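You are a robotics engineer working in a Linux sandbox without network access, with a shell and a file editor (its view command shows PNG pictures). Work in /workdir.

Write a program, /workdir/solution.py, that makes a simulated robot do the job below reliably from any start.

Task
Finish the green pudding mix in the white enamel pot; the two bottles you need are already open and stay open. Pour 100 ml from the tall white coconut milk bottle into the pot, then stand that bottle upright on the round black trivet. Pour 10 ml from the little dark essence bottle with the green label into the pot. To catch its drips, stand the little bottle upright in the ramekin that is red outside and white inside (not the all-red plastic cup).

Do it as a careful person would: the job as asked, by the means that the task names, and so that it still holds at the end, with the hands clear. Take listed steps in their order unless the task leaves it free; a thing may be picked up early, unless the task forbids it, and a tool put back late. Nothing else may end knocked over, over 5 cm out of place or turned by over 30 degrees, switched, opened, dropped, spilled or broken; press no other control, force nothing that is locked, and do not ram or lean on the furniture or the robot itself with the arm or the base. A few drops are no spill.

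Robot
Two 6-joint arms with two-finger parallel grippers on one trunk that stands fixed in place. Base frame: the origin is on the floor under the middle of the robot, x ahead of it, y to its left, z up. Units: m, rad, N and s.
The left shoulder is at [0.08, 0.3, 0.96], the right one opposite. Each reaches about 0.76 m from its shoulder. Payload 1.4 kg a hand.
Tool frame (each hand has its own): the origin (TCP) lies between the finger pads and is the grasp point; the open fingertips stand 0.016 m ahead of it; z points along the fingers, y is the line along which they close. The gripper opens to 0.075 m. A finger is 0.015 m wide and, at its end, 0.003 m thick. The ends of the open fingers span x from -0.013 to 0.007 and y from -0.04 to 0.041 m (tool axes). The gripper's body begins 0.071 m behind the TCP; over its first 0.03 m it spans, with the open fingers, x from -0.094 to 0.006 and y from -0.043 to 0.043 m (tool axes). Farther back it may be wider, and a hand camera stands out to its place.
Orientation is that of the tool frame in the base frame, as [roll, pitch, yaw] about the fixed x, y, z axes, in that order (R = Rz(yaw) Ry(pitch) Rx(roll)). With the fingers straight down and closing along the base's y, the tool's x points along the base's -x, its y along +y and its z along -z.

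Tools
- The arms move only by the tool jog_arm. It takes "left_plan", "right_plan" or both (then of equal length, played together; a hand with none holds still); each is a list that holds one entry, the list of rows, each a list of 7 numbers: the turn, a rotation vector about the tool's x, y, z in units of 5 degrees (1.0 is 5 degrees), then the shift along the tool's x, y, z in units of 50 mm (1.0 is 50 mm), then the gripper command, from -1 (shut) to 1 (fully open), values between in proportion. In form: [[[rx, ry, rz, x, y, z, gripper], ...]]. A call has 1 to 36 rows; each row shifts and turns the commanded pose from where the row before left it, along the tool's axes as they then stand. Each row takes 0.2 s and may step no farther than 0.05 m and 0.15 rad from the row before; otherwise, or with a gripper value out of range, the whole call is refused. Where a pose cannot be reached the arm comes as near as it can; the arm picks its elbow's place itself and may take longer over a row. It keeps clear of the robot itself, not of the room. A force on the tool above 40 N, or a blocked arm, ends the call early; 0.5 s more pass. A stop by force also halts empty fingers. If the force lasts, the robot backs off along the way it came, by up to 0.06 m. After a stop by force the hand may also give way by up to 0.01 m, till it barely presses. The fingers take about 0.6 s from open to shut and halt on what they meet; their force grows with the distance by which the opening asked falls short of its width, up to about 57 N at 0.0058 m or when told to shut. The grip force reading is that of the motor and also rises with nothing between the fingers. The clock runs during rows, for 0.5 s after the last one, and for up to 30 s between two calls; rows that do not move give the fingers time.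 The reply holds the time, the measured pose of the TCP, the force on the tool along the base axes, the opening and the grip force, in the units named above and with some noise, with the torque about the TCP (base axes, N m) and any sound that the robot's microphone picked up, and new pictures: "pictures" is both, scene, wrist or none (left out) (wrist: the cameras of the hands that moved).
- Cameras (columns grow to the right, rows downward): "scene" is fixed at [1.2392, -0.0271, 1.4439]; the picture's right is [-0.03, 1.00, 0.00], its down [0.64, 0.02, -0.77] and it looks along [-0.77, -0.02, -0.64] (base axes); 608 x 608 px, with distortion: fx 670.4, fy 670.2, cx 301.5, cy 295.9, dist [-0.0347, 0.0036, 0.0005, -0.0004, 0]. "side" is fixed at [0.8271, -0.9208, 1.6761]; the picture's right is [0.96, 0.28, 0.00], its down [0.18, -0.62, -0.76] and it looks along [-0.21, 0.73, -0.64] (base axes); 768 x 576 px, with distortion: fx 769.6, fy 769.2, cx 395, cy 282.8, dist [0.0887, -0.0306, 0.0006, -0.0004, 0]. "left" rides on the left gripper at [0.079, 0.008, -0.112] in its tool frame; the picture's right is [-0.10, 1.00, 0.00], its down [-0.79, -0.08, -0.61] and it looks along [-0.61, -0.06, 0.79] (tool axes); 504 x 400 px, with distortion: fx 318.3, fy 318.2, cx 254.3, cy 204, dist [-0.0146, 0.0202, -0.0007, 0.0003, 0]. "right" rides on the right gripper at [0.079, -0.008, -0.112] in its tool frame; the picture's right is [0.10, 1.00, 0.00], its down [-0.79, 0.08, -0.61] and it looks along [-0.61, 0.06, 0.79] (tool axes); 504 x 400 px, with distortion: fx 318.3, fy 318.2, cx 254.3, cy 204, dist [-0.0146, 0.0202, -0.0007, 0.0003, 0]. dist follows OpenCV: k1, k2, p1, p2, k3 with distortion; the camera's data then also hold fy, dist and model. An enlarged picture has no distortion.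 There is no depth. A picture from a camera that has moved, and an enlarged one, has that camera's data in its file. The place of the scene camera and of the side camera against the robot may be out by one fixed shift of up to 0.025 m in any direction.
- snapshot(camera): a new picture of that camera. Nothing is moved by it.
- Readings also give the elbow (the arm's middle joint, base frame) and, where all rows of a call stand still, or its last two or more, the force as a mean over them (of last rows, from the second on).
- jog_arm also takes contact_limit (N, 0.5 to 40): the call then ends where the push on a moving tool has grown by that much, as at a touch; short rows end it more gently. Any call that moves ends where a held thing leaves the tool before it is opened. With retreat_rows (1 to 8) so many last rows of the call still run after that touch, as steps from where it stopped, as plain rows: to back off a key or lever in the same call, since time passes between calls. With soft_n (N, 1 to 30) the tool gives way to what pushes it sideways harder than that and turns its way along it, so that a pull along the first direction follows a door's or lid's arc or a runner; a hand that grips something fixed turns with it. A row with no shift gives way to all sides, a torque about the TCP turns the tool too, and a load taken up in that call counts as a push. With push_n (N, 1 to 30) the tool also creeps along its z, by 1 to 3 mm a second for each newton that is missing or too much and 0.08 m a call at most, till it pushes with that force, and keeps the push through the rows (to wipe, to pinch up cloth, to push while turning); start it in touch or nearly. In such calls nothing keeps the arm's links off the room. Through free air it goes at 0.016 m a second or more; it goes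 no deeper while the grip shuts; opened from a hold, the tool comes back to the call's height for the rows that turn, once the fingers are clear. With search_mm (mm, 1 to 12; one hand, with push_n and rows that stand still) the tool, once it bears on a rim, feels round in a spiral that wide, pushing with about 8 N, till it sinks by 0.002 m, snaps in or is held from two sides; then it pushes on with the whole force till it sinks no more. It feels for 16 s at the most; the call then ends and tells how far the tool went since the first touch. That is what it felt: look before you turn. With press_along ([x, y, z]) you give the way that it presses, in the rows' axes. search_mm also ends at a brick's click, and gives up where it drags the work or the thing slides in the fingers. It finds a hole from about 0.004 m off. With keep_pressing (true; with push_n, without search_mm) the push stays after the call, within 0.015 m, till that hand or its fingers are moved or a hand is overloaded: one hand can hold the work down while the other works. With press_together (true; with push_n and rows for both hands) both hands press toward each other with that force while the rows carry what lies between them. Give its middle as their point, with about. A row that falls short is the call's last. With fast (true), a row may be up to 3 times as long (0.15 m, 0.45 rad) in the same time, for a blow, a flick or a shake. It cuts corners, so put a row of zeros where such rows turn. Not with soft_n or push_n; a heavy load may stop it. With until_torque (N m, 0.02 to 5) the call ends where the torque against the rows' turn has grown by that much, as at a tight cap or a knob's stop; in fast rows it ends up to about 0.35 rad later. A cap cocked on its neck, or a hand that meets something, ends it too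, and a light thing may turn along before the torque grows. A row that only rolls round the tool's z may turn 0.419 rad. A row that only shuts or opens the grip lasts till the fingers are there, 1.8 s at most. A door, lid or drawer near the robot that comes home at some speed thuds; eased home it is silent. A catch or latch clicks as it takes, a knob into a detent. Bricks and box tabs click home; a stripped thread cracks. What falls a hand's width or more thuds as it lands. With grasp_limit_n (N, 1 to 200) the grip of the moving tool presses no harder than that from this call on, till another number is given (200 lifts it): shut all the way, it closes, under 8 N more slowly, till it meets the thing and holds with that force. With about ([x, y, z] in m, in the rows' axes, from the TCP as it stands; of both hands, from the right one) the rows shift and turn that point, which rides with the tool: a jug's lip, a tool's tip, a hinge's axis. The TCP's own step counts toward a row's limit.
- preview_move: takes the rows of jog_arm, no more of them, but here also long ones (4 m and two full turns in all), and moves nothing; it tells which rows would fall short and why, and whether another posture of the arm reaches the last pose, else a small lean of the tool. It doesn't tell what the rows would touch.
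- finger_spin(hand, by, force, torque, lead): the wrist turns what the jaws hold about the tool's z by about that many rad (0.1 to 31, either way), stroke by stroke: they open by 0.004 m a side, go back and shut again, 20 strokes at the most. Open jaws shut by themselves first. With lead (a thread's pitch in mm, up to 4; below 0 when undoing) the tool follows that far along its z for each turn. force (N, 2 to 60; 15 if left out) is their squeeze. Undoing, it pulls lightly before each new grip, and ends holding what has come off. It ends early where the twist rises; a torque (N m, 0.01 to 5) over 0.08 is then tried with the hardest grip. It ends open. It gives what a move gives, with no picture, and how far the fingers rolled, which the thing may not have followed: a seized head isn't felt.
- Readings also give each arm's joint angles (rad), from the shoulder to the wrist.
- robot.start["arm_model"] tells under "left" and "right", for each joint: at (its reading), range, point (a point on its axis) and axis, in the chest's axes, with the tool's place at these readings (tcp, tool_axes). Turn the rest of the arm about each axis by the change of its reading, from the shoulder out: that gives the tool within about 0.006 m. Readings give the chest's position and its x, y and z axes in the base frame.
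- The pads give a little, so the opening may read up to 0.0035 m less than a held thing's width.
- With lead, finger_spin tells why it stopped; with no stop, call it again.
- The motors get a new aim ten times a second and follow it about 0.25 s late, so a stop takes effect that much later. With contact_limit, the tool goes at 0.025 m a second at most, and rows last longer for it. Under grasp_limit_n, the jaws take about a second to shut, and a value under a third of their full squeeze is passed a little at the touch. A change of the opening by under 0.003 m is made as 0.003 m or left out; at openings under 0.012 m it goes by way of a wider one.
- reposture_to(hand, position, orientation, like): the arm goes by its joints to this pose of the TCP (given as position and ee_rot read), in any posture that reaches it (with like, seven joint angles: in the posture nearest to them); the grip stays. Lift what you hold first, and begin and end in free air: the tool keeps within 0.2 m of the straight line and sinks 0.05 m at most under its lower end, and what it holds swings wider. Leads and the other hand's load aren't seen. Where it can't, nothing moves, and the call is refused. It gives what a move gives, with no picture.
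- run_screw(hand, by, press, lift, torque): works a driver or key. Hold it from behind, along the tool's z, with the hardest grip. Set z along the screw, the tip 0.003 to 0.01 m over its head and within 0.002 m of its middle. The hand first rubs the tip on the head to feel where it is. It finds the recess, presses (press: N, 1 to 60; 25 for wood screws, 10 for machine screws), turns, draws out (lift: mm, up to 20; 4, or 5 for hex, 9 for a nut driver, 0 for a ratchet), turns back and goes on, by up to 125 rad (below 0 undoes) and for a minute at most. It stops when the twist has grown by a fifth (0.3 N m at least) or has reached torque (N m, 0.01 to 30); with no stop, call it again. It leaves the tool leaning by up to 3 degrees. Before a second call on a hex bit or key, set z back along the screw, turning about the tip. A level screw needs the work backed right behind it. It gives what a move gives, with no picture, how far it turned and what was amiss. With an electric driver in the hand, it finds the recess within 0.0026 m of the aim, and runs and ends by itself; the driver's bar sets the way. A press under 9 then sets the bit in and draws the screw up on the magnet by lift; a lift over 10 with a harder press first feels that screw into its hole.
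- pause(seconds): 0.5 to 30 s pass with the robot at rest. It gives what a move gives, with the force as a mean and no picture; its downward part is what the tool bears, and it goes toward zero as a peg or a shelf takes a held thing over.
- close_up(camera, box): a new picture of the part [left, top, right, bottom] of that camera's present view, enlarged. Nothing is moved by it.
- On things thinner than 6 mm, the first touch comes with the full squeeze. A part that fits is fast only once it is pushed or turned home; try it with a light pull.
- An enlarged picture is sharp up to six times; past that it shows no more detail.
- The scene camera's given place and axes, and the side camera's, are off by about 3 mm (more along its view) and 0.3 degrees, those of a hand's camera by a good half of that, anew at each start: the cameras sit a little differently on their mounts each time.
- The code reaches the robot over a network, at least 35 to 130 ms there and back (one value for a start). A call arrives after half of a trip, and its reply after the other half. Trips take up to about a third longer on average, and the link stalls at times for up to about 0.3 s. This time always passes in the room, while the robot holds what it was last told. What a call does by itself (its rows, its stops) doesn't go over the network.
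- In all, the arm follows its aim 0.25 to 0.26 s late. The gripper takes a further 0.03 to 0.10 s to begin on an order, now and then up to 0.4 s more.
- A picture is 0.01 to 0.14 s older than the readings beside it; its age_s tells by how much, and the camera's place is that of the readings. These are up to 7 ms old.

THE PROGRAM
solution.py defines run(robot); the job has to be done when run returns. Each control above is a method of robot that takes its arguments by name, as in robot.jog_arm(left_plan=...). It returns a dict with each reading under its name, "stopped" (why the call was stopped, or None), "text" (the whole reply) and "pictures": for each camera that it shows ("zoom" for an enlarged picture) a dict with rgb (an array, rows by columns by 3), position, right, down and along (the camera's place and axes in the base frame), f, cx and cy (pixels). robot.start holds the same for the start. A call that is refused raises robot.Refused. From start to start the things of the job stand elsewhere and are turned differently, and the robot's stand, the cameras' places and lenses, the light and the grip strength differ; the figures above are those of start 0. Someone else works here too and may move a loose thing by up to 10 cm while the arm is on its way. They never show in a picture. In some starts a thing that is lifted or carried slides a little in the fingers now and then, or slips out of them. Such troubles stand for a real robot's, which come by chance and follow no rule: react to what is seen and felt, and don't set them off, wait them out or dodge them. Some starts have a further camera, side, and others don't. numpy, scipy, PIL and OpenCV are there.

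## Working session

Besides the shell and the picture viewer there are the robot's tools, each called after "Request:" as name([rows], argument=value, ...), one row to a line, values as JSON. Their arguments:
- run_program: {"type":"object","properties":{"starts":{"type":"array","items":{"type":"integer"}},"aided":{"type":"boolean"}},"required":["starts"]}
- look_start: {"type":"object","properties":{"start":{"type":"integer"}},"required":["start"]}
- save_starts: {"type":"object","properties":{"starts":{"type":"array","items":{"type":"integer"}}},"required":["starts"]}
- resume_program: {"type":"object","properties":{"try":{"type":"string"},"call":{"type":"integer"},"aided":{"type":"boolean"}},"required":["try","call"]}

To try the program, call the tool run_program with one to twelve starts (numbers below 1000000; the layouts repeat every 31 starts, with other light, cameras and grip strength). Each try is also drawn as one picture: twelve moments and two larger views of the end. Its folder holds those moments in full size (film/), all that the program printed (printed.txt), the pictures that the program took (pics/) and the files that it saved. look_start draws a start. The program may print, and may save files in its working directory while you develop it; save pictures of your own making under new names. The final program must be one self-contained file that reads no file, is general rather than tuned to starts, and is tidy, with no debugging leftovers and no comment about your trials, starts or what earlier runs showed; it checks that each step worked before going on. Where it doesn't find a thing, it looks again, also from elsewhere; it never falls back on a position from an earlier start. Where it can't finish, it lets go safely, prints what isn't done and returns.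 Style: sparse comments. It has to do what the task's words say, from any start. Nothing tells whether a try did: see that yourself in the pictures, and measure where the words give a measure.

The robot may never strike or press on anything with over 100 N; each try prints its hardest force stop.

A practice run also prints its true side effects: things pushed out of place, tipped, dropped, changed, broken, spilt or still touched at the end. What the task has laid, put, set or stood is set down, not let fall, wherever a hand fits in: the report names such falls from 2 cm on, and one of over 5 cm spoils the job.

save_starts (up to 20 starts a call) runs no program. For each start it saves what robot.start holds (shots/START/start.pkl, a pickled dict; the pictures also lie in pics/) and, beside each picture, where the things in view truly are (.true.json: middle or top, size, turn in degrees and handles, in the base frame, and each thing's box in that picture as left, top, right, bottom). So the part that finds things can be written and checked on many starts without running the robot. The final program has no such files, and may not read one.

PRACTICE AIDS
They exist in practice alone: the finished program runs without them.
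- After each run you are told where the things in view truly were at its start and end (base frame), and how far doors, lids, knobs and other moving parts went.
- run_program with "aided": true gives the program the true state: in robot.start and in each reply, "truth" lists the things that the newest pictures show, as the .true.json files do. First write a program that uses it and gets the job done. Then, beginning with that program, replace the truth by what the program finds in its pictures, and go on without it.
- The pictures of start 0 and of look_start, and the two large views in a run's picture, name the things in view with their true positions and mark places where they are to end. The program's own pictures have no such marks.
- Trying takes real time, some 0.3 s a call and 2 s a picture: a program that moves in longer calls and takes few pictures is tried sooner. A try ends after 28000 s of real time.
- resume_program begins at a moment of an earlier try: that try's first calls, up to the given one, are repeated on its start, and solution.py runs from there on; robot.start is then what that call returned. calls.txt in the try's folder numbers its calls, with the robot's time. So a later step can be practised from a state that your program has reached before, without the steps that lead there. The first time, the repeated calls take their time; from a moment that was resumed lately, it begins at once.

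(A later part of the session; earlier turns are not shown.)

```bash
cd /workdir && cat src/a_kin.py src/c_arm.py
```

```text
from collections import namedtuple

import cv2
import numpy as np
from scipy import ndimage, optimize
from scipy.spatial.transform import Rotation

UP = np.array([0.0, 0.0, 1.0])
TABLE = 0.76
rad = np.radians
norm = np.linalg.norm


class Trouble(Exception):
    """A step did not work."""


class Upset(Trouble):
    """Something broke off an arm's move; the step can be taken up again."""

    def __init__(self, arm, reason):
        super().__init__(reason)
        self.arm = arm


def unit(v):
    v = np.asarray(v, float)
    return v / norm(v, axis=-1, keepdims=True)


def ramp(value, low, high):
    return np.clip((value - low) / (high - low), 0, 1)


def bearing(v):
    return np.arctan2(v[..., 1], v[..., 0])


def level(heading):
    return np.stack([np.cos(heading), np.sin(heading), 0 * heading], -1)


def turn(vector):
    return Rotation.from_rotvec(vector).as_matrix()


def turn_of(matrix):
    return Rotation.from_matrix(matrix).as_rotvec()


def tool_axes(heading, dip, roll=0.0):
    """Fingers along a compass heading, dipped below level, rolled about themselves."""
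    angles = np.stack(np.broadcast_arrays(heading, np.pi / 2 + dip, roll), -1)
    return Rotation.from_euler("ZYZ", angles.reshape(-1, 3)).as_matrix().reshape(angles.shape + (3,))


class Kinematics:
    """Closed-form model of one arm, with its lengths taken from the robot's arm_model."""

    LEAST_BEND = 0.255  # a straighter elbow wobbles

    def __init__(self, model, chest):
        self.used = [i for i, a in enumerate(model["axis"]) if norm(a) > 0.5]
        at = np.array(model["at"])[self.used]
        points = np.array(model["point"])[self.used] + chest
        axes = unit(np.array(model["axis"])[self.used])
        self.low, self.high = np.array(model["range"])[self.used].T
        self.rest = np.array([0, 0, 0, 0, np.pi / 2, 0])
        R, t = np.eye(3), np.zeros(3)
        P, A = [], []
        for point, axis, change in zip(points, axes, self.rest - at):
            P.append(R @ point + t)
            A.append(R @ axis)
            r = turn(axis * change)
            t, R = t + R @ (point - r @ point), R @ r
        tcp = R @ (np.array(model["tcp"]) + chest) + t
        self.sign = np.sign([A[0][2], 1, 1, 1, A[4][0], A[5][2]])
        self.base = np.array([P[0][0], P[0][1], P[1][2]])
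        self.inset = P[1][0] - P[0][0]
        self.upper = P[2][2] - P[1][2]
        self.fore = norm(P[3] - P[2])
        self.bend = np.arctan2(P[2][0] - P[3][0], P[3][2] - P[2][2])
        self.link = P[4][2] - P[3][2]
        self.hand = np.array([tcp[0] - P[5][0], 0.0, tcp[2] - P[4][2]])

    def chain(self, q):
        """Shoulder, elbow, pitch joint, wrist, TCP and the tool's axes for joint angles [..., 6]."""
        a = (np.asarray(q, float) - self.rest) * self.sign
        flat = a.reshape(-1, 6)
        out = level(flat[:, 0])
        pitch = np.cumsum(flat[:, 1:4], 1)
        joints = [self.base + self.inset * out]
        for length, angle in zip((self.upper, self.fore, self.link), (pitch - [0, self.bend, 0]).T):
            joints.append(joints[-1] + length * (np.sin(angle)[:, None] * out + np.cos(angle)[:, None] * UP))
        R = (Rotation.from_euler("ZYX", np.c_[flat[:, 0], pitch[:, 2], flat[:, 4]])
             * Rotation.from_euler("Z", flat[:, 5:6])).as_matrix()
        joints.append(joints[-1] + R @ self.hand)
        return np.stack(joints, 1).reshape(a.shape[:-1] + (5, 3)), R.reshape(a.shape[:-1] + (3, 3))

    def pose(self, q):
        joints, R = self.chain(q)
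        return joints[..., 4, :], R

    def slack(self, q):
        """How much farther the arm could stretch."""
        return self.span(self.LEAST_BEND) - self.span(q[..., 2] - self.bend)

    def span(self, elbow):
        return np.hypot(self.upper + self.fore * np.cos(elbow), self.fore * np.sin(elbow))

    def solve(self, p, R):
        """Joint angles for tool poses, and how far (rad) they stay from limits and from full stretch."""
        w = p - R @ self.hand - self.base
        yaw = bearing(w)
        c, s = np.cos(yaw), np.sin(yaw)
        ahead = c[..., None] * R[..., 0, :] + s[..., None] * R[..., 1, :]
        aside = c[..., None] * R[..., 1, :] - s[..., None] * R[..., 0, :]
        pitch = np.arctan2(ahead[..., 2], R[..., 2, 2]) % (2 * np.pi)
        swing = -np.arcsin(np.clip(aside[..., 2], -1, 1))
        roll = np.arctan2(aside[..., 0], aside[..., 1])
        x = np.hypot(w[..., 0], w[..., 1]) - self.inset - self.link * np.sin(pitch)
        z = w[..., 2] - self.link * np.cos(pitch)
        cosine = (x * x + z * z - self.upper ** 2 - self.fore ** 2) / (2 * self.upper * self.fore)
        elbow = np.arccos(np.clip(cosine, -1, 1))
        shoulder = np.arctan2(x, z) - np.arctan2(self.fore * np.sin(elbow), self.upper + self.fore * np.cos(elbow))
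        q = np.stack([yaw, shoulder, elbow + self.bend, pitch - shoulder - elbow - self.bend, swing, roll], -1)
        q = q * self.sign + self.rest
        room = np.minimum(q - self.low, self.high - q).min(-1)
        return q, np.minimum(room, elbow - self.LEAST_BEND + np.minimum(1 - cosine, 0))


class Grip(namedtuple("Grip", "shape dip height ahead")):
    """A bottle in the fingers: their dip when it stands, and where their line meets its axis."""

    @property
    def axis(self):
        return -np.array([np.cos(self.dip), 0, np.sin(self.dip)])

    def point(self, height):
        """A point of the bottle's axis, in the tool frame."""
        return UP * self.ahead + np.multiply.outer(height - self.height, self.axis)

    def margin(self):
        """How far the bottle may yet slide till its shoulder or the fingertips are near, or its stream meets a finger."""
        x, _, z = self.point(self.shape.mouth)
        fingers = np.interp(x, [-0.075, -0.053, -0.034, -0.016], [-0.048, -0.037, -0.021, -0.001])
        return min(self.shape.outline[1, 1] - 0.008 - self.height, 0.011 - self.ahead, z - fingers + 0.005)

    def pose(self, foot, heading, back=0.0, up=0.0, dip=0.0):
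        """The tool's pose for a bottle standing at foot, or one drawn back, raised and dipped from there."""
        R = tool_axes(heading, self.dip + dip)
        return foot + UP * (self.height + up) - R[..., 2] * (self.ahead + back), R


class Label:
    """Follows the print on a held bottle in the hand's pictures, which tells how it has slid and turned in the fingers."""

    def __init__(self, view, grip):
        self.first = grip
        radius, top = grip.shape.outline[1]
        self.sigma = radius * view.scale(grip.point(grip.height)) / 45
        around, z = map(np.ravel, np.meshgrid(rad(np.arange(-46, 47, 2)), np.arange(0.011, top - 0.002, radius / 28)))
        ring = rad(np.arange(0, 360, 2))
        collar = np.broadcast_arrays(grip.shape.r[-1] - 0.0018, ring, grip.shape.z[-1])
        self.spots, self.x = np.hstack([[radius + 0 * z, around, z], collar]), np.array([*grip[1:], 0, 0])
        pattern = self.sample(view, self.contrast(view), self.x)
        boldest = np.argsort(-np.abs(pattern))[:1000]
        self.spots, self.pattern = self.spots[:, boldest], pattern[boldest]

    def contrast(self, view):
        return np.tanh((blur(view.log[..., 1], self.sigma) - blur(view.log[..., 1], 3 * self.sigma)) / 0.06)

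    def sample(self, view, image, x, every=1):
        """The image at the label's spots, for x = dip, height, ahead, offset along the jaws and spin."""
        dip, height, ahead, offset, spin = np.moveaxis(x, -1, 0)[..., None]
        radius, around, z = self.spots[:, ::every]
        out, up = radius * np.cos(around + spin), z - height
        uv = view.project(np.stack([out * np.sin(dip) - up * np.cos(dip), offset + radius * np.sin(around + spin),
                                    ahead - out * np.cos(dip) - up * np.sin(dip)], -1))
        return ndimage.map_coordinates(image, [uv[..., 1], uv[..., 0]], order=1) * view.shows(uv)

    def track(self, view):
        """The grip as it is now, or None if the print is not found."""
        image = self.contrast(view)

        def misfit(x):
            return np.r_[2 * (self.sample(view, image, x) - self.pattern), (x - self.x) / [0.15, 0.01, 0.005, 0.0005, 0.02]]

        def fit(x):
            return optimize.least_squares(misfit, x, loss="soft_l1", x_scale=[0.02, 0.001, 0.001, 0.001, 0.02], max_nfev=20).x

        def match(x):
            return unit(self.sample(view, image, x) + 1e-9) @ unit(self.pattern)

        x = fit(self.x)
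        if match(x) < 0.85:
            lines = rad(np.arange(-12, 25, 6)), np.arange(-0.012, 0.028, self.first.shape.radius / 18), np.arange(-0.012, 0.013, 0.006)
            guesses = self.x + np.stack(np.meshgrid(*lines, 0, rad(np.arange(-12, 13, 3))), -1).reshape(-1, 5)
            merits = self.sample(view, image, guesses, 5) @ self.pattern[::5]
            x = max([x, *map(fit, guesses[np.argsort(-merits)[:6]])], key=match)
        if match(x) > 0.65:
            self.x = x
            return Grip(self.first.shape, *x[:3])


class Arm:
    """Moves one soft arm along joint paths, making up for friction and for the sag under a load."""

    FRICTION = np.array([0.0025, 0.007, 0.007, 0.0055, 0.0036, 0.0036])
    STIFFNESS = np.array([80.0, 80.0, 80.0, 10.0, 10.0, 10.0])
    OPEN = 0.075
    HEAVY = 0.17
    # Balls (x, y, z, radius) that fill the hand; those of a finger count y from its pad.
    FINGER = np.array([(-0.003, 0, 0.005, 0.011), (-0.012, 0.002, -0.028, 0.02), (-0.008, 0.006, -0.062, 0.02),
                       (-0.045, 0.006, -0.058, 0.022), (-0.078, 0.006, -0.068, 0.02)])
    BODY = np.array([(-0.044, 0, -0.1, 0.055), (-0.044, 0, -0.15, 0.045), (0.04, 0, -0.115, 0.015), (0.086, 0, -0.12, 0.015)])

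    def __init__(self, robot, side):
        self.robot, self.side = robot, side
        self.kin = Kinematics(robot.start["arm_model"][side], np.array(robot.start["chest position"]))
        self.bias = np.eye(3)  # turn from the tool's axes as read to the true ones
        self.droop = 0.0  # how much lower the hand truly is than read
        self.trim, self.way = np.zeros(6), np.zeros(6)
        self.opening, self.grip, self.label, self.mass = self.OPEN, None, None, 0.0
        self.read(robot.start)
        self.aim, self.goal = self.kin.pose(self.q), self.q

    def read(self, reply):
        R = Rotation.from_euler("xyz", reply[self.side + "_ee_rot"]).as_matrix()
        self.q = self.kin.solve(np.array(reply[self.side + "_position"]), R)[0]
        self.width, self.time = reply[self.side + "_width"], reply["time_s"]

    def pose(self, q=None):
        p, R = self.kin.pose(self.q if q is None else q)
        return p, R @ self.bias

    def solve(self, p, R):
        return self.kin.solve(p, R @ self.bias.T)

    def held(self, q=None):
        """Foot and axis of the bottle in the hand."""
        p, R = self.pose(q)
        return p + R @ self.grip.point(0.0), R @ self.grip.axis

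    def tilt(self, q=None):
        return np.arccos(self.held(q)[1][..., 2])

    def balls(self, q, grip=None):
        """Middles and radii of balls that fill the arm and the bottle in its hand."""
        joints, R = self.kin.chain(q)
        finger = self.FINGER + [0, grip.shape.radius if grip else self.OPEN / 2, 0, 0]
        hand = [self.BODY, finger, finger * [1, -1, 1, 1]]
        if grip:
            hand.append(np.c_[grip.point(grip.shape.balls[0]), grip.shape.balls[1]])
        hand = np.vstack(hand)
        along = np.r_[np.linspace(0.4, 2, 9), 3]
        links = np.maximum(0, 1 - np.abs(along[:, None] - np.arange(5))) @ joints
        middles = joints[..., 4:, :] + hand[:, :3] @ np.swapaxes(R @ self.bias, -1, -2)
        return np.concatenate([middles, links], -2), np.r_[hand[:, 3], np.full(len(along), 0.045)]

    def sag(self, q, grip):
        """How far each joint gives for a kilogram of bottle."""
        p, R = self.kin.pose(q[..., None, :] + np.vstack([np.zeros(6), 1e-4 * np.eye(6)]))
        z = (p + R @ (grip.point(0.35 * grip.shape.height) if grip else np.zeros(3)))[..., 2]
        return -9.81 * (z[..., 1:] - z[..., :1]) / 1e-4 / self.STIFFNESS

    def lag(self, q, grip, mass):
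        """How far the TCP hangs under its command."""
        return norm(self.kin.pose(q - mass * self.sag(q, grip))[0] - self.kin.pose(q)[0], axis=-1)

    def rows_to(self, q):
        p, R = self.kin.pose(q)
        shift, spin = p - self.aim[0], turn_of(self.aim[1].T @ R)
        count = int(max(norm(shift) / 0.048, norm(spin) / 0.145)) + 1
        rows = [[*spin / count / rad(5), *shift @ self.aim[1] @ turn(spin * i / count) / count / 0.05] for i in range(count)]
        self.aim = p, R
        return rows

    def send(self, rows, **options):
        for first in range(0, len(rows), 36):
            plan = [[*map(float, row), 2 * self.opening / self.OPEN - 1] for row in rows[first:first + 36]]
            reply = self.robot.jog_arm(**{self.side + "_plan": [plan]}, **options)
            self.read(reply)
            slipped = self.grip and self.width < self.grip.shape.radius
            if slipped:
                self.grip, self.mass = None, 0.0
            if reply["stopped"]:
                # The robot now aims at where it stopped, and has since sunk under its load.
                self.aim = self.kin.pose(self.q - 0.8 * self.mass * self.sag(self.q, self.grip))
                self.goal, self.way = self.q, np.zeros(6)
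            if slipped or reply["stopped"]:
                raise Upset(self, "the bottle slipped out of the fingers" if slipped else reply["stopped"])
        return reply

    def look(self, in_tool_frame=False):
        """What the hand's camera shows, with the gripper blanked out."""
        view = View(self.send([[0.0] * 6], pictures="wrist")["pictures"][self.side])
        p, R = self.kin.pose(self.q)
        view.eye, view.axes = (view.eye - p) @ R, view.axes @ R
        pad = self.width / 2 - 0.001
        finger = np.array([(0.008, pad, 0.018), (-0.014, pad, 0.018), (0.008, pad + 0.006, 0.018), (-0.094, pad, -0.05),
                           (0.008, pad, -0.07), (0.008, pad + 0.028, -0.06)])
        body = np.array([(x, y, z) for x in (-0.094, 0.008) for y in (-0.06, 0.06) for z in (-0.1, -0.064)])
        for part in (finger, finger * [1, -1, 1], body):
            view.hide_hull(part)
        if not in_tool_frame:
            p, R = self.pose()
            view.eye, view.axes = p + R @ view.eye, view.axes @ R.T
        return view

    def check_grip(self):
        self.grip = self.label.track(self.look(in_tool_frame=True)) or self.grip

    def loose(self):
        """Whether the bottle has slid so far that it wants a new grip."""
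        now, first = self.grip, self.label.first
        return abs(now.dip - first.dip) > rad(14) or now.margin() < min(first.margin() - 0.003, 0)

    def wait(self, seconds):
        self.send([[0.0] * 6] * max(1, round(seconds / 0.2)))

    def set_opening(self, opening):
        self.opening = opening
        self.wait(0.8)

    def command(self, goal):
        """The joint angles to ask for, and by how much they lead the goal for friction and load."""
        lead = self.FRICTION * self.way - self.mass * self.sag(goal, self.grip)
        aim = np.clip(goal + lead + self.trim, self.kin.low + 0.01, self.kin.high - 0.01)
        return aim + max(0, self.kin.bend + self.kin.LEAST_BEND - aim[2]) * np.array([0, -0.5, 1, -0.5, 0, 0]), lead

    def follow(self, path, pace=1.0, mass=None, wait=0.2, free=True):
        """Runs along a path of joint angles, while the load changes to mass. Free: nothing is touched at its end."""
        path = np.vstack([self.goal, path])
        p, R = self.kin.pose(path)
        steps = np.maximum(norm(np.diff(p, axis=0), axis=1) / 0.03, norm(np.diff(R, axis=0), axis=(1, 2)) / 0.13)
        effort = np.r_[0, np.cumsum(steps + 1e-9)]
        t = np.linspace(0, 1, int(effort[-1] / pace) + 3)[1:]
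        t = t * t * (3 - 2 * t)
        goals = np.transpose([np.interp(t * effort[-1], effort, joint) for joint in path.T])
        masses = self.mass + t * (0.0 if mass is None else mass - self.mass)
        rows = []
        for goal, self.mass in zip(goals, masses):
            self.way, self.goal = np.clip(self.way + (goal - self.goal) / 0.002, -1, 1), goal
            aim, lead = self.command(goal)
            rows += self.rows_to(aim)
        rows += [[0.0] * 6] * round(wait / 0.2)
        sliding = free & (np.abs(self.way) > 0.99)
        if self.mass > self.HEAVY:
            # Ease off till friction helps to bear the load, or the robot takes its sag for a blocked arm.
            self.way[1:4] = 0.98 * np.sign(self.sag(goal, self.grip)[1:4])
            rows += [[0.0] * 6] + self.rows_to(self.command(goal)[0])
        self.send(rows)
        self.trim = np.where(sliding, np.clip(aim - lead - self.q, -0.03, 0.03), self.trim)
        self.goal = np.where(sliding, aim - lead - self.trim, goal)

    def settle(self, q, tolerance):
        """Corrects what is left of a move, unless the load is such that the arm would stick and jump."""
        for _ in range(2):
            if self.mass < self.HEAVY and norm(self.pose(q)[0] - self.pose()[0]) > tolerance:
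                self.goal = self.q
                self.follow(q)

    def line(self, p, R=None, tolerance=1.0, **how):
        p0, R0 = self.pose()
        t = np.linspace(0, 1, 9)[1:, None]
        path = self.solve(p0 + t * (p - p0), R0 @ turn(t * turn_of(R0.T @ (R0 if R is None else R))))[0]
        self.follow(path, **how)
        self.settle(path[-1], tolerance)

    def weigh(self):
        """Takes what the lift has left in the trim to be the bottle's own weight."""
        sag, weight = self.sag(self.q, self.grip), self.FRICTION ** -2
        more = max(-self.mass, -(weight * sag) @ self.trim / ((weight * sag) @ sag))
        self.mass, self.trim = self.mass + more, self.trim + more * sag
```

```bash
cd /workdir && cat src/e_plan.py src/f_gauge.py dev/wrap.py; cat dev/p1.out
```

```text
class Step(namedtuple("Step", "bottle millilitres margin holder floor leeway mass dips height ahead looks fullest capacity flow")):
    """One bottle's part of the job.

    Leeway is how far above the holder's floor the bottle may seem to land. Looks are offsets (back, up, dip)
    from the grasp. Capacity gives the millilitres that stay in the bottle at each of the tilts, running on
    below zero as the tilt is read some degrees out; what is over that runs out at flow times its square a second.
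    """


TILTS = rad([60, 70, 75, 80, 85, 110])
STEPS = [
    Step(MILK, 100, 2.5, TRIVET, floor=0.018, leeway=0.04, mass=0.3, dips=rad([15, 10, 20, 5, 25]), height=0.095, ahead=0.0,
         looks=[(0.16, 0.03, rad(27)), (0.085, 0, 0), (0.052, 0, 0)],
         fullest=350, capacity=[502, 454, 403, 313, 208, -300], flow=0.006),
    Step(ESSENCE, 10, 0.5, RAMEKIN, floor=0.011, leeway=0.022, mass=0.08, dips=rad([34, 30, 38]), height=0.038, ahead=0.005,
         looks=[(0.1, 0.03, rad(15)), (0.045, 0, 0), (0, 0, 0)],
         fullest=34, capacity=[52, 44, 37, 28, 18, -27], flow=0.37)]
REST_TILT, USUAL_TILT, FULL_TILT = rad([62, 87, 101])


def shortfall(value, wanted):
    """0 from the wanted value on, 1 at none of it, and rising steeply below that."""
    return np.maximum(0, 1 - value / wanted) ** 2 - 50 * np.minimum(0, value / wanted)


def minimise(cost, low, high, count=300):
    """Samples within bounds, ever more closely round the best samples."""
    random = np.random.default_rng(0)
    x = random.uniform(low, high, (3 * count, len(low)))
    for spread in (0.15, 0.1, 0.06, 0.03, 0.015):
        best = x[np.argsort(cost(x))[:20]]
        x = np.vstack([best, best[random.integers(0, 20, count)] + random.normal(0, spread, (count, len(low))) * np.subtract(high, low)])
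        x = np.clip(x, low, high)
    costs = cost(x)
    return x[costs.argmin()], costs.min()


def strain(room, arm, q, margin, grip=None, skip=(), gap=0.006):
    """How near joint angles bring the arm to its limits or to the things about; over 1 is too near."""
    return np.maximum(shortfall(margin, 0.12), shortfall(room.clearance(arm, q, grip, skip) - gap, 0.03))


def plan_heading(room, arm, grip, foot, offsets, skip):
    """The best heading of the fingers for taking or leaving a bottle by way of these offsets, and its cost."""
    aside = rad(np.arange(-80, 81, 4))
    headings = bearing(foot - arm.kin.base) + aside
    q, margin = map(np.array, zip(*(arm.solve(*grip.pose(foot, headings, *offset)) for offset in offsets)))
    cost = np.maximum(strain(room, arm, q, margin, skip=skip), shortfall(arm.kin.slack(q), 0.035)).max(0) + 0.5 * aside ** 2
    return headings[cost.argmin()], cost.min()


def plan_pick(room, arm, grip, step):
    offsets = [*step.looks, (0, 0, 0), (0.015, 0.04, 0)]
    return plan_heading(room, arm, grip, room.places[step.bottle], offsets, [step.bottle])


def plan_place(room, arm, grip, foot, holder=None):
    offsets = [(0, 0.06, 0), (0, 0, 0), (0.04, 0, 0), (0.07, 0.02, 0)]
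    return plan_heading(room, arm, grip, foot, offsets, [grip.shape, holder])


def plan_pour(room, arm, grip, mass, heed=0.6):
    """Joint angles from which a roll of the wrist alone pours into the pot, and their cost; heed is that of a hidden level."""
    pot = room.places[POT]

    def postures(x):
        aside, dip, dx, dy, high, way = x.T
        tilts = np.array([REST_TILT, USUAL_TILT, FULL_TILT])[:, None]
        rolls = np.arccos(np.clip((np.cos(tilts) - np.sin(grip.dip) * np.sin(dip)) / (np.cos(grip.dip) * np.cos(dip)), -1, 1))
        rolls *= np.sign(way)
        R = tool_axes(bearing(pot - arm.kin.base) + aside, dip, rolls[1])
        mouth = pot + np.c_[dx, dy, POT.height + high] - 0.015 * R @ grip.axis
        q, margin = arm.solve(mouth - R @ grip.point(grip.shape.height), R)
        q = q + np.multiply.outer(rolls - rolls[1], np.eye(6)[5] * arm.kin.sign)
        return q, np.minimum(margin - 0.02, arm.kin.high[5] - np.abs(q[2, :, 5]) + 0.03)

    def cost(x):
        q, margin = postures(x)
        aside, dip, dx, dy, high, _ = x.T
        return (strain(room, arm, q, margin, grip, [grip.shape], 0.022).max(0) + heed * room.hidden_level(arm, q[0], grip) ** 2
                + 0.2 * aside ** 2 + 0.5 * (dip - grip.dip) ** 2 + (np.hypot(dx, dy) / 0.07) ** 4 + (high / 0.25) ** 2
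                + ramp(arm.lag(q[0], grip, mass), 0.038, 0.054) ** 2)

    x, least = minimise(cost, [-1.2, -0.1, -0.06, -0.06, 0.02, -1], [1.2, 0.8, 0.06, 0.06, 0.17, 1], 150)
    return postures(x[None])[0][0, 0], least


def plan_travel(room, arm, goal, skip=()):
    """A curve of joint angles to the goal that rises or draws back where things are in the way."""
    t = np.linspace(0, 1, 21)[:, None]
    blend = np.hstack([(1 - t) ** 3, 3 * t * (1 - t) ** 2, 3 * t * t * (1 - t), t ** 3])
    ends = np.array([arm.q, goal])
    p, R = arm.pose(ends)
    gaps = room.clearance(arm, ends, arm.grip, skip)
    wanted = np.minimum(0.055, np.minimum(gaps[0] + 0.25 * t, gaps[1] + 0.25 * (1 - t)))[:, 0]

    def paths(x):
        up, back = x[:, :2, None], x[:, 2:, None]
        bends, margin = arm.solve(p + up * UP - back * level(bearing(p - arm.kin.base)), R)
        return blend @ np.stack([arm.q + 0 * bends[:, 0], bends[:, 0], bends[:, 1], goal + 0 * bends[:, 0]], 1), margin.min(1)

    def cost(x):
        path, margin = paths(x)
        lack = (wanted - room.clearance(arm, path, arm.grip, skip)).max(1)
        return shortfall(0.04 - lack, 0.04) + shortfall(margin + 0.3, 0.3) + 0.3 * norm(x, axis=1)

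    x, least = minimise(cost, [0, 0, -0.1, -0.1], [0.35, 0.35, 0.3, 0.3], 40)
    if least > 1.2:
        raise Trouble("there is no clear way for the %s arm" % arm.side)
    return paths(x[None])[0][0]


class Window:
    """A stretch of the pot's far wall, watched in close-ups of one camera."""

    PITCH = 0.0001
    HEIGHTS = np.arange(0.03, 0.066, PITCH)
    SECTOR = 16
    GLARE = 0.00035  # how far the bright wall seems to reach into the mix, for each unit of log contrast

    def __init__(self, room, camera, angle):
        self.room, self.camera = room, camera
        angles = angle + rad(np.arange(-24, 24, 0.25))
        self.points = wall(room.places[POT], room.cameras[camera], angles, self.HEIGHTS).swapaxes(0, 1)
        self.heights, self.doubts = self.edge()

    def edge(self):
        """For each sector the height at which the green of the mix gives way to the enamel, and its doubt."""
        view = self.room.view(self.camera, self.points.mean((0, 1)), 0.085)
        uv = view.project(self.points)
        sectors = (-1, self.SECTOR, len(self.HEIGHTS))
        colours = view.sample(view.log, uv).reshape(*sectors, 3)
        usable = (view.shows(uv).reshape(sectors) & (colours.max(-1) < np.log(265))).all(1)
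        _, green, blue = np.moveaxis(colours.mean(1), -1, 0)
        slopes = ndimage.gaussian_filter1d(blue - green, 5, 1, order=1)
        slopes = slopes * ndimage.minimum_filter1d(usable, 45, 1, mode="constant")
        each, rows = np.arange(len(slopes)), 22 + slopes[:, 22:-22].argmax(1)
        a, b, c = (slopes[each, rows + i] for i in (-1, 0, 1))
        mix, enamel = (ndimage.uniform_filter1d(green, 13, 1)[each, rows + i] for i in (-21, 21))
        noise = np.median(np.abs(slopes[slopes != 0])) + 1e-4 if slopes.any() else np.inf
        heights = self.HEIGHTS[rows] + self.PITCH * (c - a) / (2 * (2 * b - a - c) + 1e-12) + self.GLARE * (enamel - mix)
        return heights, np.where(np.minimum(a, c) > 4 * noise, 0.0005 * noise / np.maximum(b, 1e-9), np.inf)


class Gauge:
    """Measures what has come into the pot by how far the edge of the mix has climbed its far wall."""

    ML_PER_METRE = 1e6 * np.pi * 0.0947 ** 2

    def __init__(self, room):
        windows = [Window(room, camera, angle) for camera in room.cameras for angle in rad([-46, 0, 46])]
        self.windows = [window for window in windows if np.isfinite(window.doubts).sum() > 2]
        self.sectors = sum(np.isfinite(window.doubts).sum() for window in self.windows)

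    def read(self):
        """Millilitres added since the gauge was set, and their doubt."""
        amounts, weights = [], []
        for window in self.windows:
            heights, doubts = window.edge()
            amounts += list((heights - window.heights) * self.ML_PER_METRE)
            weights += list(1 / (0.25 + (doubts ** 2 + window.doubts ** 2) * self.ML_PER_METRE ** 2))
        amounts, weights = np.array(amounts), np.array(weights)
        if (weights > 0).sum() < 4:
            return 0.0, np.inf
        amount = weighted_median(amounts, weights)
        scatter = 0.3 + 1.5 * weighted_median(np.abs(amounts - amount), weights)
        for _ in range(4):
            trust = weights / (1 + ((amounts - amount) / (2 * scatter)) ** 2) ** 2
            amount = np.average(amounts, weights=trust)
        return amount, scatter * norm(trust) / trust.sum()


def weighted_median(values, weights):
    order = np.argsort(values)
    return values[order[np.searchsorted(np.cumsum(weights[order]), weights.sum() / 2)]]


class Dose:
    """Keeps count of what a bottle has given, and works out the tilt for its next go."""

    HOLD = 2.0

    def __init__(self, step):
        self.step, self.poured, self.content = step, 0.0, step.fullest
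        self.gauge, self.before = None, 0.0
        self.running = self.guessed = False

    def begin(self, gauge):
        """Counts on with a new gauge. The tilt reads differently in each posture, so what it told of the content is void."""
        self.gauge = gauge if gauge.sectors > 5 else None
        self.before, self.content = self.poured, self.step.fullest - self.poured

    def holds(self, tilt):
        return np.interp(tilt, TILTS, self.step.capacity)

    def excess(self, wanted):
        """How much has to stand above the lip for the wanted amount to run out in one go."""
        return (wanted + np.sqrt(wanted ** 2 + 4 * wanted / (self.step.flow * (self.HOLD + 1)))) / 2

    def done(self):
        return self.poured > self.step.millilitres - self.step.margin

    def wanted(self):
        """What the next go may give: a share of what is missing, or all of it while the onset is still sought."""
        whole = self.step.millilitres
        share = 0.55 if self.poured > self.before + 0.5 * self.step.margin else 0.9
        return min(share * (whole - self.poured) + 0.3 * self.step.margin, 0.4 * whole)

    def tilt(self):
        return np.interp(self.content - self.excess(self.wanted()), self.step.capacity[::-1], TILTS[::-1])

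    def book(self, tilt):
        """Reads the gauge after a go at this tilt. If it can't be read, a go that follows a flow counts as planned."""
        self.running = False
        for _ in range(3):
            amount, doubt = self.gauge.read()
            gain = self.before + amount - self.poured
            if doubt < 0.1 * self.step.millilitres and gain > -3:
                self.content = self.holds(tilt) + self.excess(max(gain, 0) + doubt) - max(gain, 0)
                self.poured += gain
                return
        self.gauge, self.guessed = None, True
        if self.poured > self.step.margin:
            self.poured += self.wanted()


# ---- practice logging ----
import time as _time, traceback as _tb
np.set_printoptions(precision=3, suppress=True, linewidth=200)
_LOG=open('log.txt','w');_T={};_S={'t':0,'n':0,'pic':0}
_NAMES={'coconut milk bottle':MILK,'pandan essence bottle':ESSENCE,'enamel pot':POT,'ramekin':RAMEKIN,'trivet':TRIVET,'fluted pudding mould':MOULD}
def _log(*a): print('[%d %.0fs p%d]'%(_S['n'],_S['t'],_S['pic']),*a,file=_LOG,flush=True)
def _note(r):
    _S['t']=r.get('time_s',_S['t']);_S['pic']+=len(r.get('pictures') or {})
    for t in r.get('truth') or []:
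        if t['name'] in _NAMES and 'centre' in t: _T[_NAMES[t['name']]]=t
def _foot(sh):
    t=_T.get(sh)
    if not t: return np.full(3,np.nan)
    p=np.array(t['centre'],float);p[2]=t['foot_top_z'][0]
    return p+(0.024*level(np.array(rad(t['yaw']))) if sh is POT else 0)
mm=lambda v:(np.asarray(v)*1000).round(1)
class _Robot:
    def __init__(s,r): s.r=r;s.start=r.start;s.Refused=r.Refused;_note(r.start)
    def __getattr__(s,n):
        def f(**k):
            r=getattr(s.r,n)(**k);_S['n']+=1;_note(r)
            odd=[l for l in r['text'].split('\n') if any(w in l for w in('reach','sound','hear','short','thud','near as'))]
            if r.get('stopped') or odd: _log('!!',r.get('stopped'),odd)
            return r
        return f
def _wrap(cls,name,after):
    f=getattr(cls,name)
    def g(s,*a,**k):
        r=f(s,*a,**k)
        try: after(s,r,*a,**k)
        except Exception: _log(_tb.format_exc())
        return r
    setattr(cls,name,g)
_wrap(Room,'find',lambda s,r,sh,v:_log('find',sh.name,r,*((s.places[sh],'err',mm(s.places[sh]-_foot(sh))) if sh in s.places else ()),*(('handle',np.degrees(s.handle).round(),(_T[POT]['yaw']+180)%360) if sh is POT and POT in _T and s.handle is not None else ())))
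_wrap(Room,'candidates',lambda s,r,sh,v:_log('  cand',sh.name,[('%.2f'%c[0],*c[1][:2].round(3).tolist()) for c in r[:3]]))
_wrap(Room,'inspect',lambda s,r,sh,*a:_log('  inspect',sh.name,{c:('%.2f'%h[0],mm(h[1]-_foot(sh)).tolist()) for c,h in r.items()}))
_wrap(Room,'align',lambda s,r,sh,f:_log('align',sh.name,mm(f-_foot(sh))))
_wrap(Room,'refine',lambda s,r,sh:_log('refine',sh.name,'err',mm(r-_foot(sh))))
_wrap(Cook,'recover',lambda s,r,arm,d:_log('recovered',arm.side))
_wrap(Cook,'choose',lambda s,r,st:_log('choose',r[0].side,np.degrees(r[1].dip).round()))
def _fol(s,r,path,*a,**k):
    g=np.atleast_2d(path)[-1];_log('  follow',s.side[0],k,'lag',mm(norm(s.aim[0]-s.kin.pose(s.q)[0])),'p',s.pose()[0],'err',mm(s.pose()[0]-s.pose(g)[0]),'dq',mm(s.q-g),'trim',mm(s.trim),'q3 %.2f'%s.q[2])
_wrap(Arm,'follow',_fol)
_wrap(Arm,'weigh',lambda s,r:_log('weigh %.3f'%s.mass,mm(s.trim)))
_wrap(Arm,'set_opening',lambda s,r,o:_log('opening',o,s.width))
def _look(s,r,*a):
    p,R=s.arm.pose();_log('look',s.shape.name,r,'score %.2f'%_S.get('score',0),'tool',mm((s.foot+UP*.0-p)@R),'err',mm(s.foot-_foot(s.shape)),'bias',np.degrees(turn_of(s.arm.bias)).round(1))
_wrap(Sightings,'look',_look)
_wrap(Shape,'search',lambda s,r,*a,**k:_S.update(score=r[0][0] if r else 0))
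def _held(c,tag):
    for arm in c.arms:
        if arm.grip:
            v=c.room.view('scene');sh=arm.grip.shape;t=_T.get(sh);f,a=arm.held()
            if t: _log('held',tag,sh.name,'centre err(tool)',mm((np.array(t['centre'])-f-a*sh.height/2)@arm.pose()[1]),'tilt',t['tilt'],np.degrees(np.arccos(a[2])).round(1),'w',arm.width)
def _grasp(s,r,arm,grip,st):
    _log('grasp',r,arm.grip and (np.degrees(arm.grip.dip).round(1),mm(arm.grip[2:])));_held(s,'grasp')
_wrap(Cook,'grasp',_grasp)
_wrap(Cook,'pick',lambda s,r,st:_held(s,'lifted'))
_wrap(Cook,'roll_to',lambda s,r,arm,tilt,**k:_log('roll %.1f -> %.2f'%(np.degrees(tilt),np.degrees(arm.tilt()))) if tilt>REST_TILT+.11 else None)
_wrap(Cook,'pour',lambda s,r,*a:_held(s,'poured'))
_wrap(Cook,'put_back',lambda s,r,*a:_log('PUT BACK'))
def _track(s,r,v):
    _log('track',s.first.shape.name[:4],bool(r),((s.x-np.r_[s.first[1:],0,0])*[57.3,1e3,1e3,1e3,57.3]).round(1),'match %.2f'%(unit(s.sample(v,s.contrast(v),s.x)+1e-9)@unit(s.pattern)))
_wrap(Label,'track',_track)
_wrap(Cook,'set_down',lambda s,r,arm,*a:_log('set_down',r,'droop',mm(arm.droop)))
_wrap(Room,'update',lambda s,r,*a:_S.update(seen=r))
_wrap(Cook,'stands',lambda s,r,st:_log('stands',r,'seen',st.bottle in _S['seen'],'true offset',mm(_foot(st.bottle)-_foot(st.holder)),'tilt',_T.get(st.bottle,{}).get('tilt')))
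_wrap(Cook,'hover',lambda s,r,*a:_held(s,'hover'))
_wrap(Window,'edge',lambda s,r:(_log('  window',s.camera,np.isfinite(r[1]).sum(),mm(np.median(r[0])),mm(np.median(r[1])*30)),_W.append((_S['pic'],s.camera,s.points[::8,::40],s.room.cameras[s.camera].eye.copy(),s.room.places[POT].copy(),[a.balls(a.q,a.grip) for a in s.room.arms],_S.get('go',0)))))
_W=[]
def _read(s,r): _log('GAUGE %.2f +- %.2f'%r);_S['go']=_S.get('go',0)+1
_wrap(Gauge,'read',_read)
_wrap(Gauge,'__init__',lambda s,r,room:(_log('GAUGE set',len(s.windows)),_S.update(go=_S.get('go',0)+1)))
_plan_pour=plan_pour
def plan_pour(room,arm,grip,mass,*a):
    r=_plan_pour(room,arm,grip,mass,*a)
    if arm.grip: _log('pour plan',r[0],'cost %.2f hidden %.2f'%(r[1],room.hidden_level(arm,r[0],grip)),'mouth',mm(arm.held(r[0])[0]+arm.held(r[0])[1]*grip.shape.height-room.places[POT]))
    return r
_run=run;_cook=[]
_wrap(Cook,'__init__',lambda s,r,rb:_cook.append(s))
def run(robot):
    import pickle
    try: _run(_Robot(robot))
    except Exception: print(_tb.format_exc()[-700:] if "end of exp" not in _tb.format_exc() else "");_log(_tb.format_exc())
    pickle.dump(_W,open('windows.pkl','wb'))
    print('poured',[round(float(v.poured),1) for v in _cook[0].doses.values()],'stood',sum(_cook[0].standing.values()),'t',_S['t'],'pics',_S['pic'])
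 0 | r 15 pick 0.00  81 (  0°) place 0.00 182 pour 0.47   7 | l 34 pick 0.06 364 ( -8°) place 0.00 191 pour 0.35  25
 1 | r 15 pick 0.03  37 (  0°) place 0.00 151 pour 0.40   5 | r 38 pick 0.06  68 (  4°) place 0.00 158 pour 0.51   6
 2 | r 15 pick 0.75  17 (  0°) place 0.00 205 pour 0.61  12 | l 34 pick 0.05 339 ( -4°) place 0.00 240 pour 0.46  91
 3 | r 15 pick 0.08  50 (-20°) place 0.00 247 pour 0.34  27 | l 34 pick 0.05 320 ( -4°) place 0.02 298 pour 0.31  88
 4 | r 10 pick 0.18  84 ( 12°) place 0.00 178 pour 0.73   5 | l 34 pick 0.05 335 (  0°) place 0.00 190 pour 0.38  64
 5 | r 15 pick 0.75  37 (  0°) place 0.00 217 pour 0.39   6 | r 34 pick 0.05 121 (  0°) place 0.00 276 pour 0.51   5
 6 | r 15 pick 0.00  61 ( -4°) place 0.00 154 pour 0.43   6 | l 34 pick 0.08 364 (-16°) place 0.00 169 pour 0.33  24
 7 | r 15 pick 0.00 218 (  0°) place 0.02 350 pour 0.34  39 | l 34 pick 0.05 294 (  0°) place 0.07 356 pour 0.36  13
 8 | r 20 pick 0.30  51 (  0°) place 0.00 258 pour 0.60   8 | l 34 pick 0.07 360 (-12°) place 0.00 245 pour 0.50  24
 9 | r 15 pick 0.00  83 (  0°) place 0.00 174 pour 0.42  10 | l 34 pick 0.05 280 (  0°) place 0.00 271 pour 0.30  88
10 | r 10 pick 0.16  24 (  0°) place 0.00 122 pour 0.79   4 | l 34 pick 0.05 269 (  0°) place 0.00 151 pour 0.33  27
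11 | r 10 pick 0.37  17 (-16°) place 0.00 160 pour 1.11   4 | l 34 pick 0.11 167 (  0°) place 0.00 221 pour 0.46  17
12 | r 10 pick 0.31  39 ( 32°) place 0.00 261 pour 0.37  53 | l 38 pick 0.02 352 (-12°) place 0.04 326 pour 0.36  77
13 | r  5 pick 0.67   6 ( -4°) place 0.03 154 pour 0.79   4 | l 34 pick 0.05 317 (  0°) place 0.00 230 pour 0.39   6
14 | r 15 pick 0.04  60 ( -8°) place 0.00 185 pour 0.45  11 | l 34 pick 0.07 362 (-12°) place 0.00 178 pour 0.34  38
15 | r 15 pick 0.75  16 (  0°) place 0.00 183 pour 1.06   4 | l 34 pick 0.05 263 (  0°) place 0.04 334 pour 0.34  25
16 | r 15 pick 0.12  39 ( 12°) place 0.00 193 pour 0.33  38 | r 34 pick 0.05 240 (  0°) place 0.00 278 pour 0.34  33
17 | r 15 pick 0.01 129 ( -4°) place 0.00 263 pour 0.45   7 | l 34 pick 0.05 218 (  0°) place 0.01 314 pour 0.30  50
18 | r 15 pick 0.27  44 ( 24°) place 0.00 285 pour 0.41  23 | r 34 pick 0.05 167 (  0°) place 0.02 254 pour 0.35   6
19 | r 15 pick 0.06 147 ( 20°) place 0.00 319 pour 0.37  14 | l 34 pick 0.05 285 (  0°) place 0.00 324 pour 0.45   6
20 | l 10 pick 0.41  20 ( -8°) place 0.00  61 pour 0.32 104 | l 34 pick 0.11 374 (-20°) place 0.00 202 pour 0.47  22
21 | r 20 pick 0.30  51 (  0°) place 0.00 239 pour 0.35   9 | r 38 pick 0.44 204 ( 12°) place 0.01 300 pour 0.36  12
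22 | r 15 pick 0.25  32 (-12°) place 0.00 279 pour 0.48   7 | r 34 pick 0.05 148 (  0°) place 0.00 216 pour 0.48   6
23 <__main__.Shape object at 0x7f1e045f2190> | l 34 pick 0.05 336 (  0°) place 0.01 279 pour 0.31  69
24 | l 15 pick 0.16  28 (  0°) place 0.00 178 pour 0.32 117 | r 34 pick 0.05 139 (  0°) place 0.76 207 pour 0.56   8
25 | r 15 pick 0.00  83 (  0°) place 0.00 212 pour 0.35  24 | r 34 pick 0.11 221 ( 16°) place 0.00 249 pour 0.42  43
26 | r 10 pick 0.38  20 (-28°) place 0.00 202 pour 0.41   8 | r 34 pick 0.05 279 (  0°) place 0.00 254 pour 0.58   7
27 <__main__.Shape object at 0x7f1e045f2190> | r 34 pick 0.05 170 (  0°) place 0.00 239 pour 0.45  54
28 | r 20 pick 0.17  65 (-16°) place 0.00 215 pour 0.39   8 | r 34 pick 0.06 274 (  8°) place 0.00 219 pour 0.33  16
29 | r 15 pick 0.00 296 (  0°) place 0.00 267 pour 0.36 101 | l 34 pick 0.08 105 (-16°) place 0.00 221 pour 0.71   5
30 | r 15 pick 0.04  54 (-16°) place 0.00 212 pour 0.37   6 | r 34 pick 0.05 144 (  0°) place 0.00 261 pour 0.38  11
```

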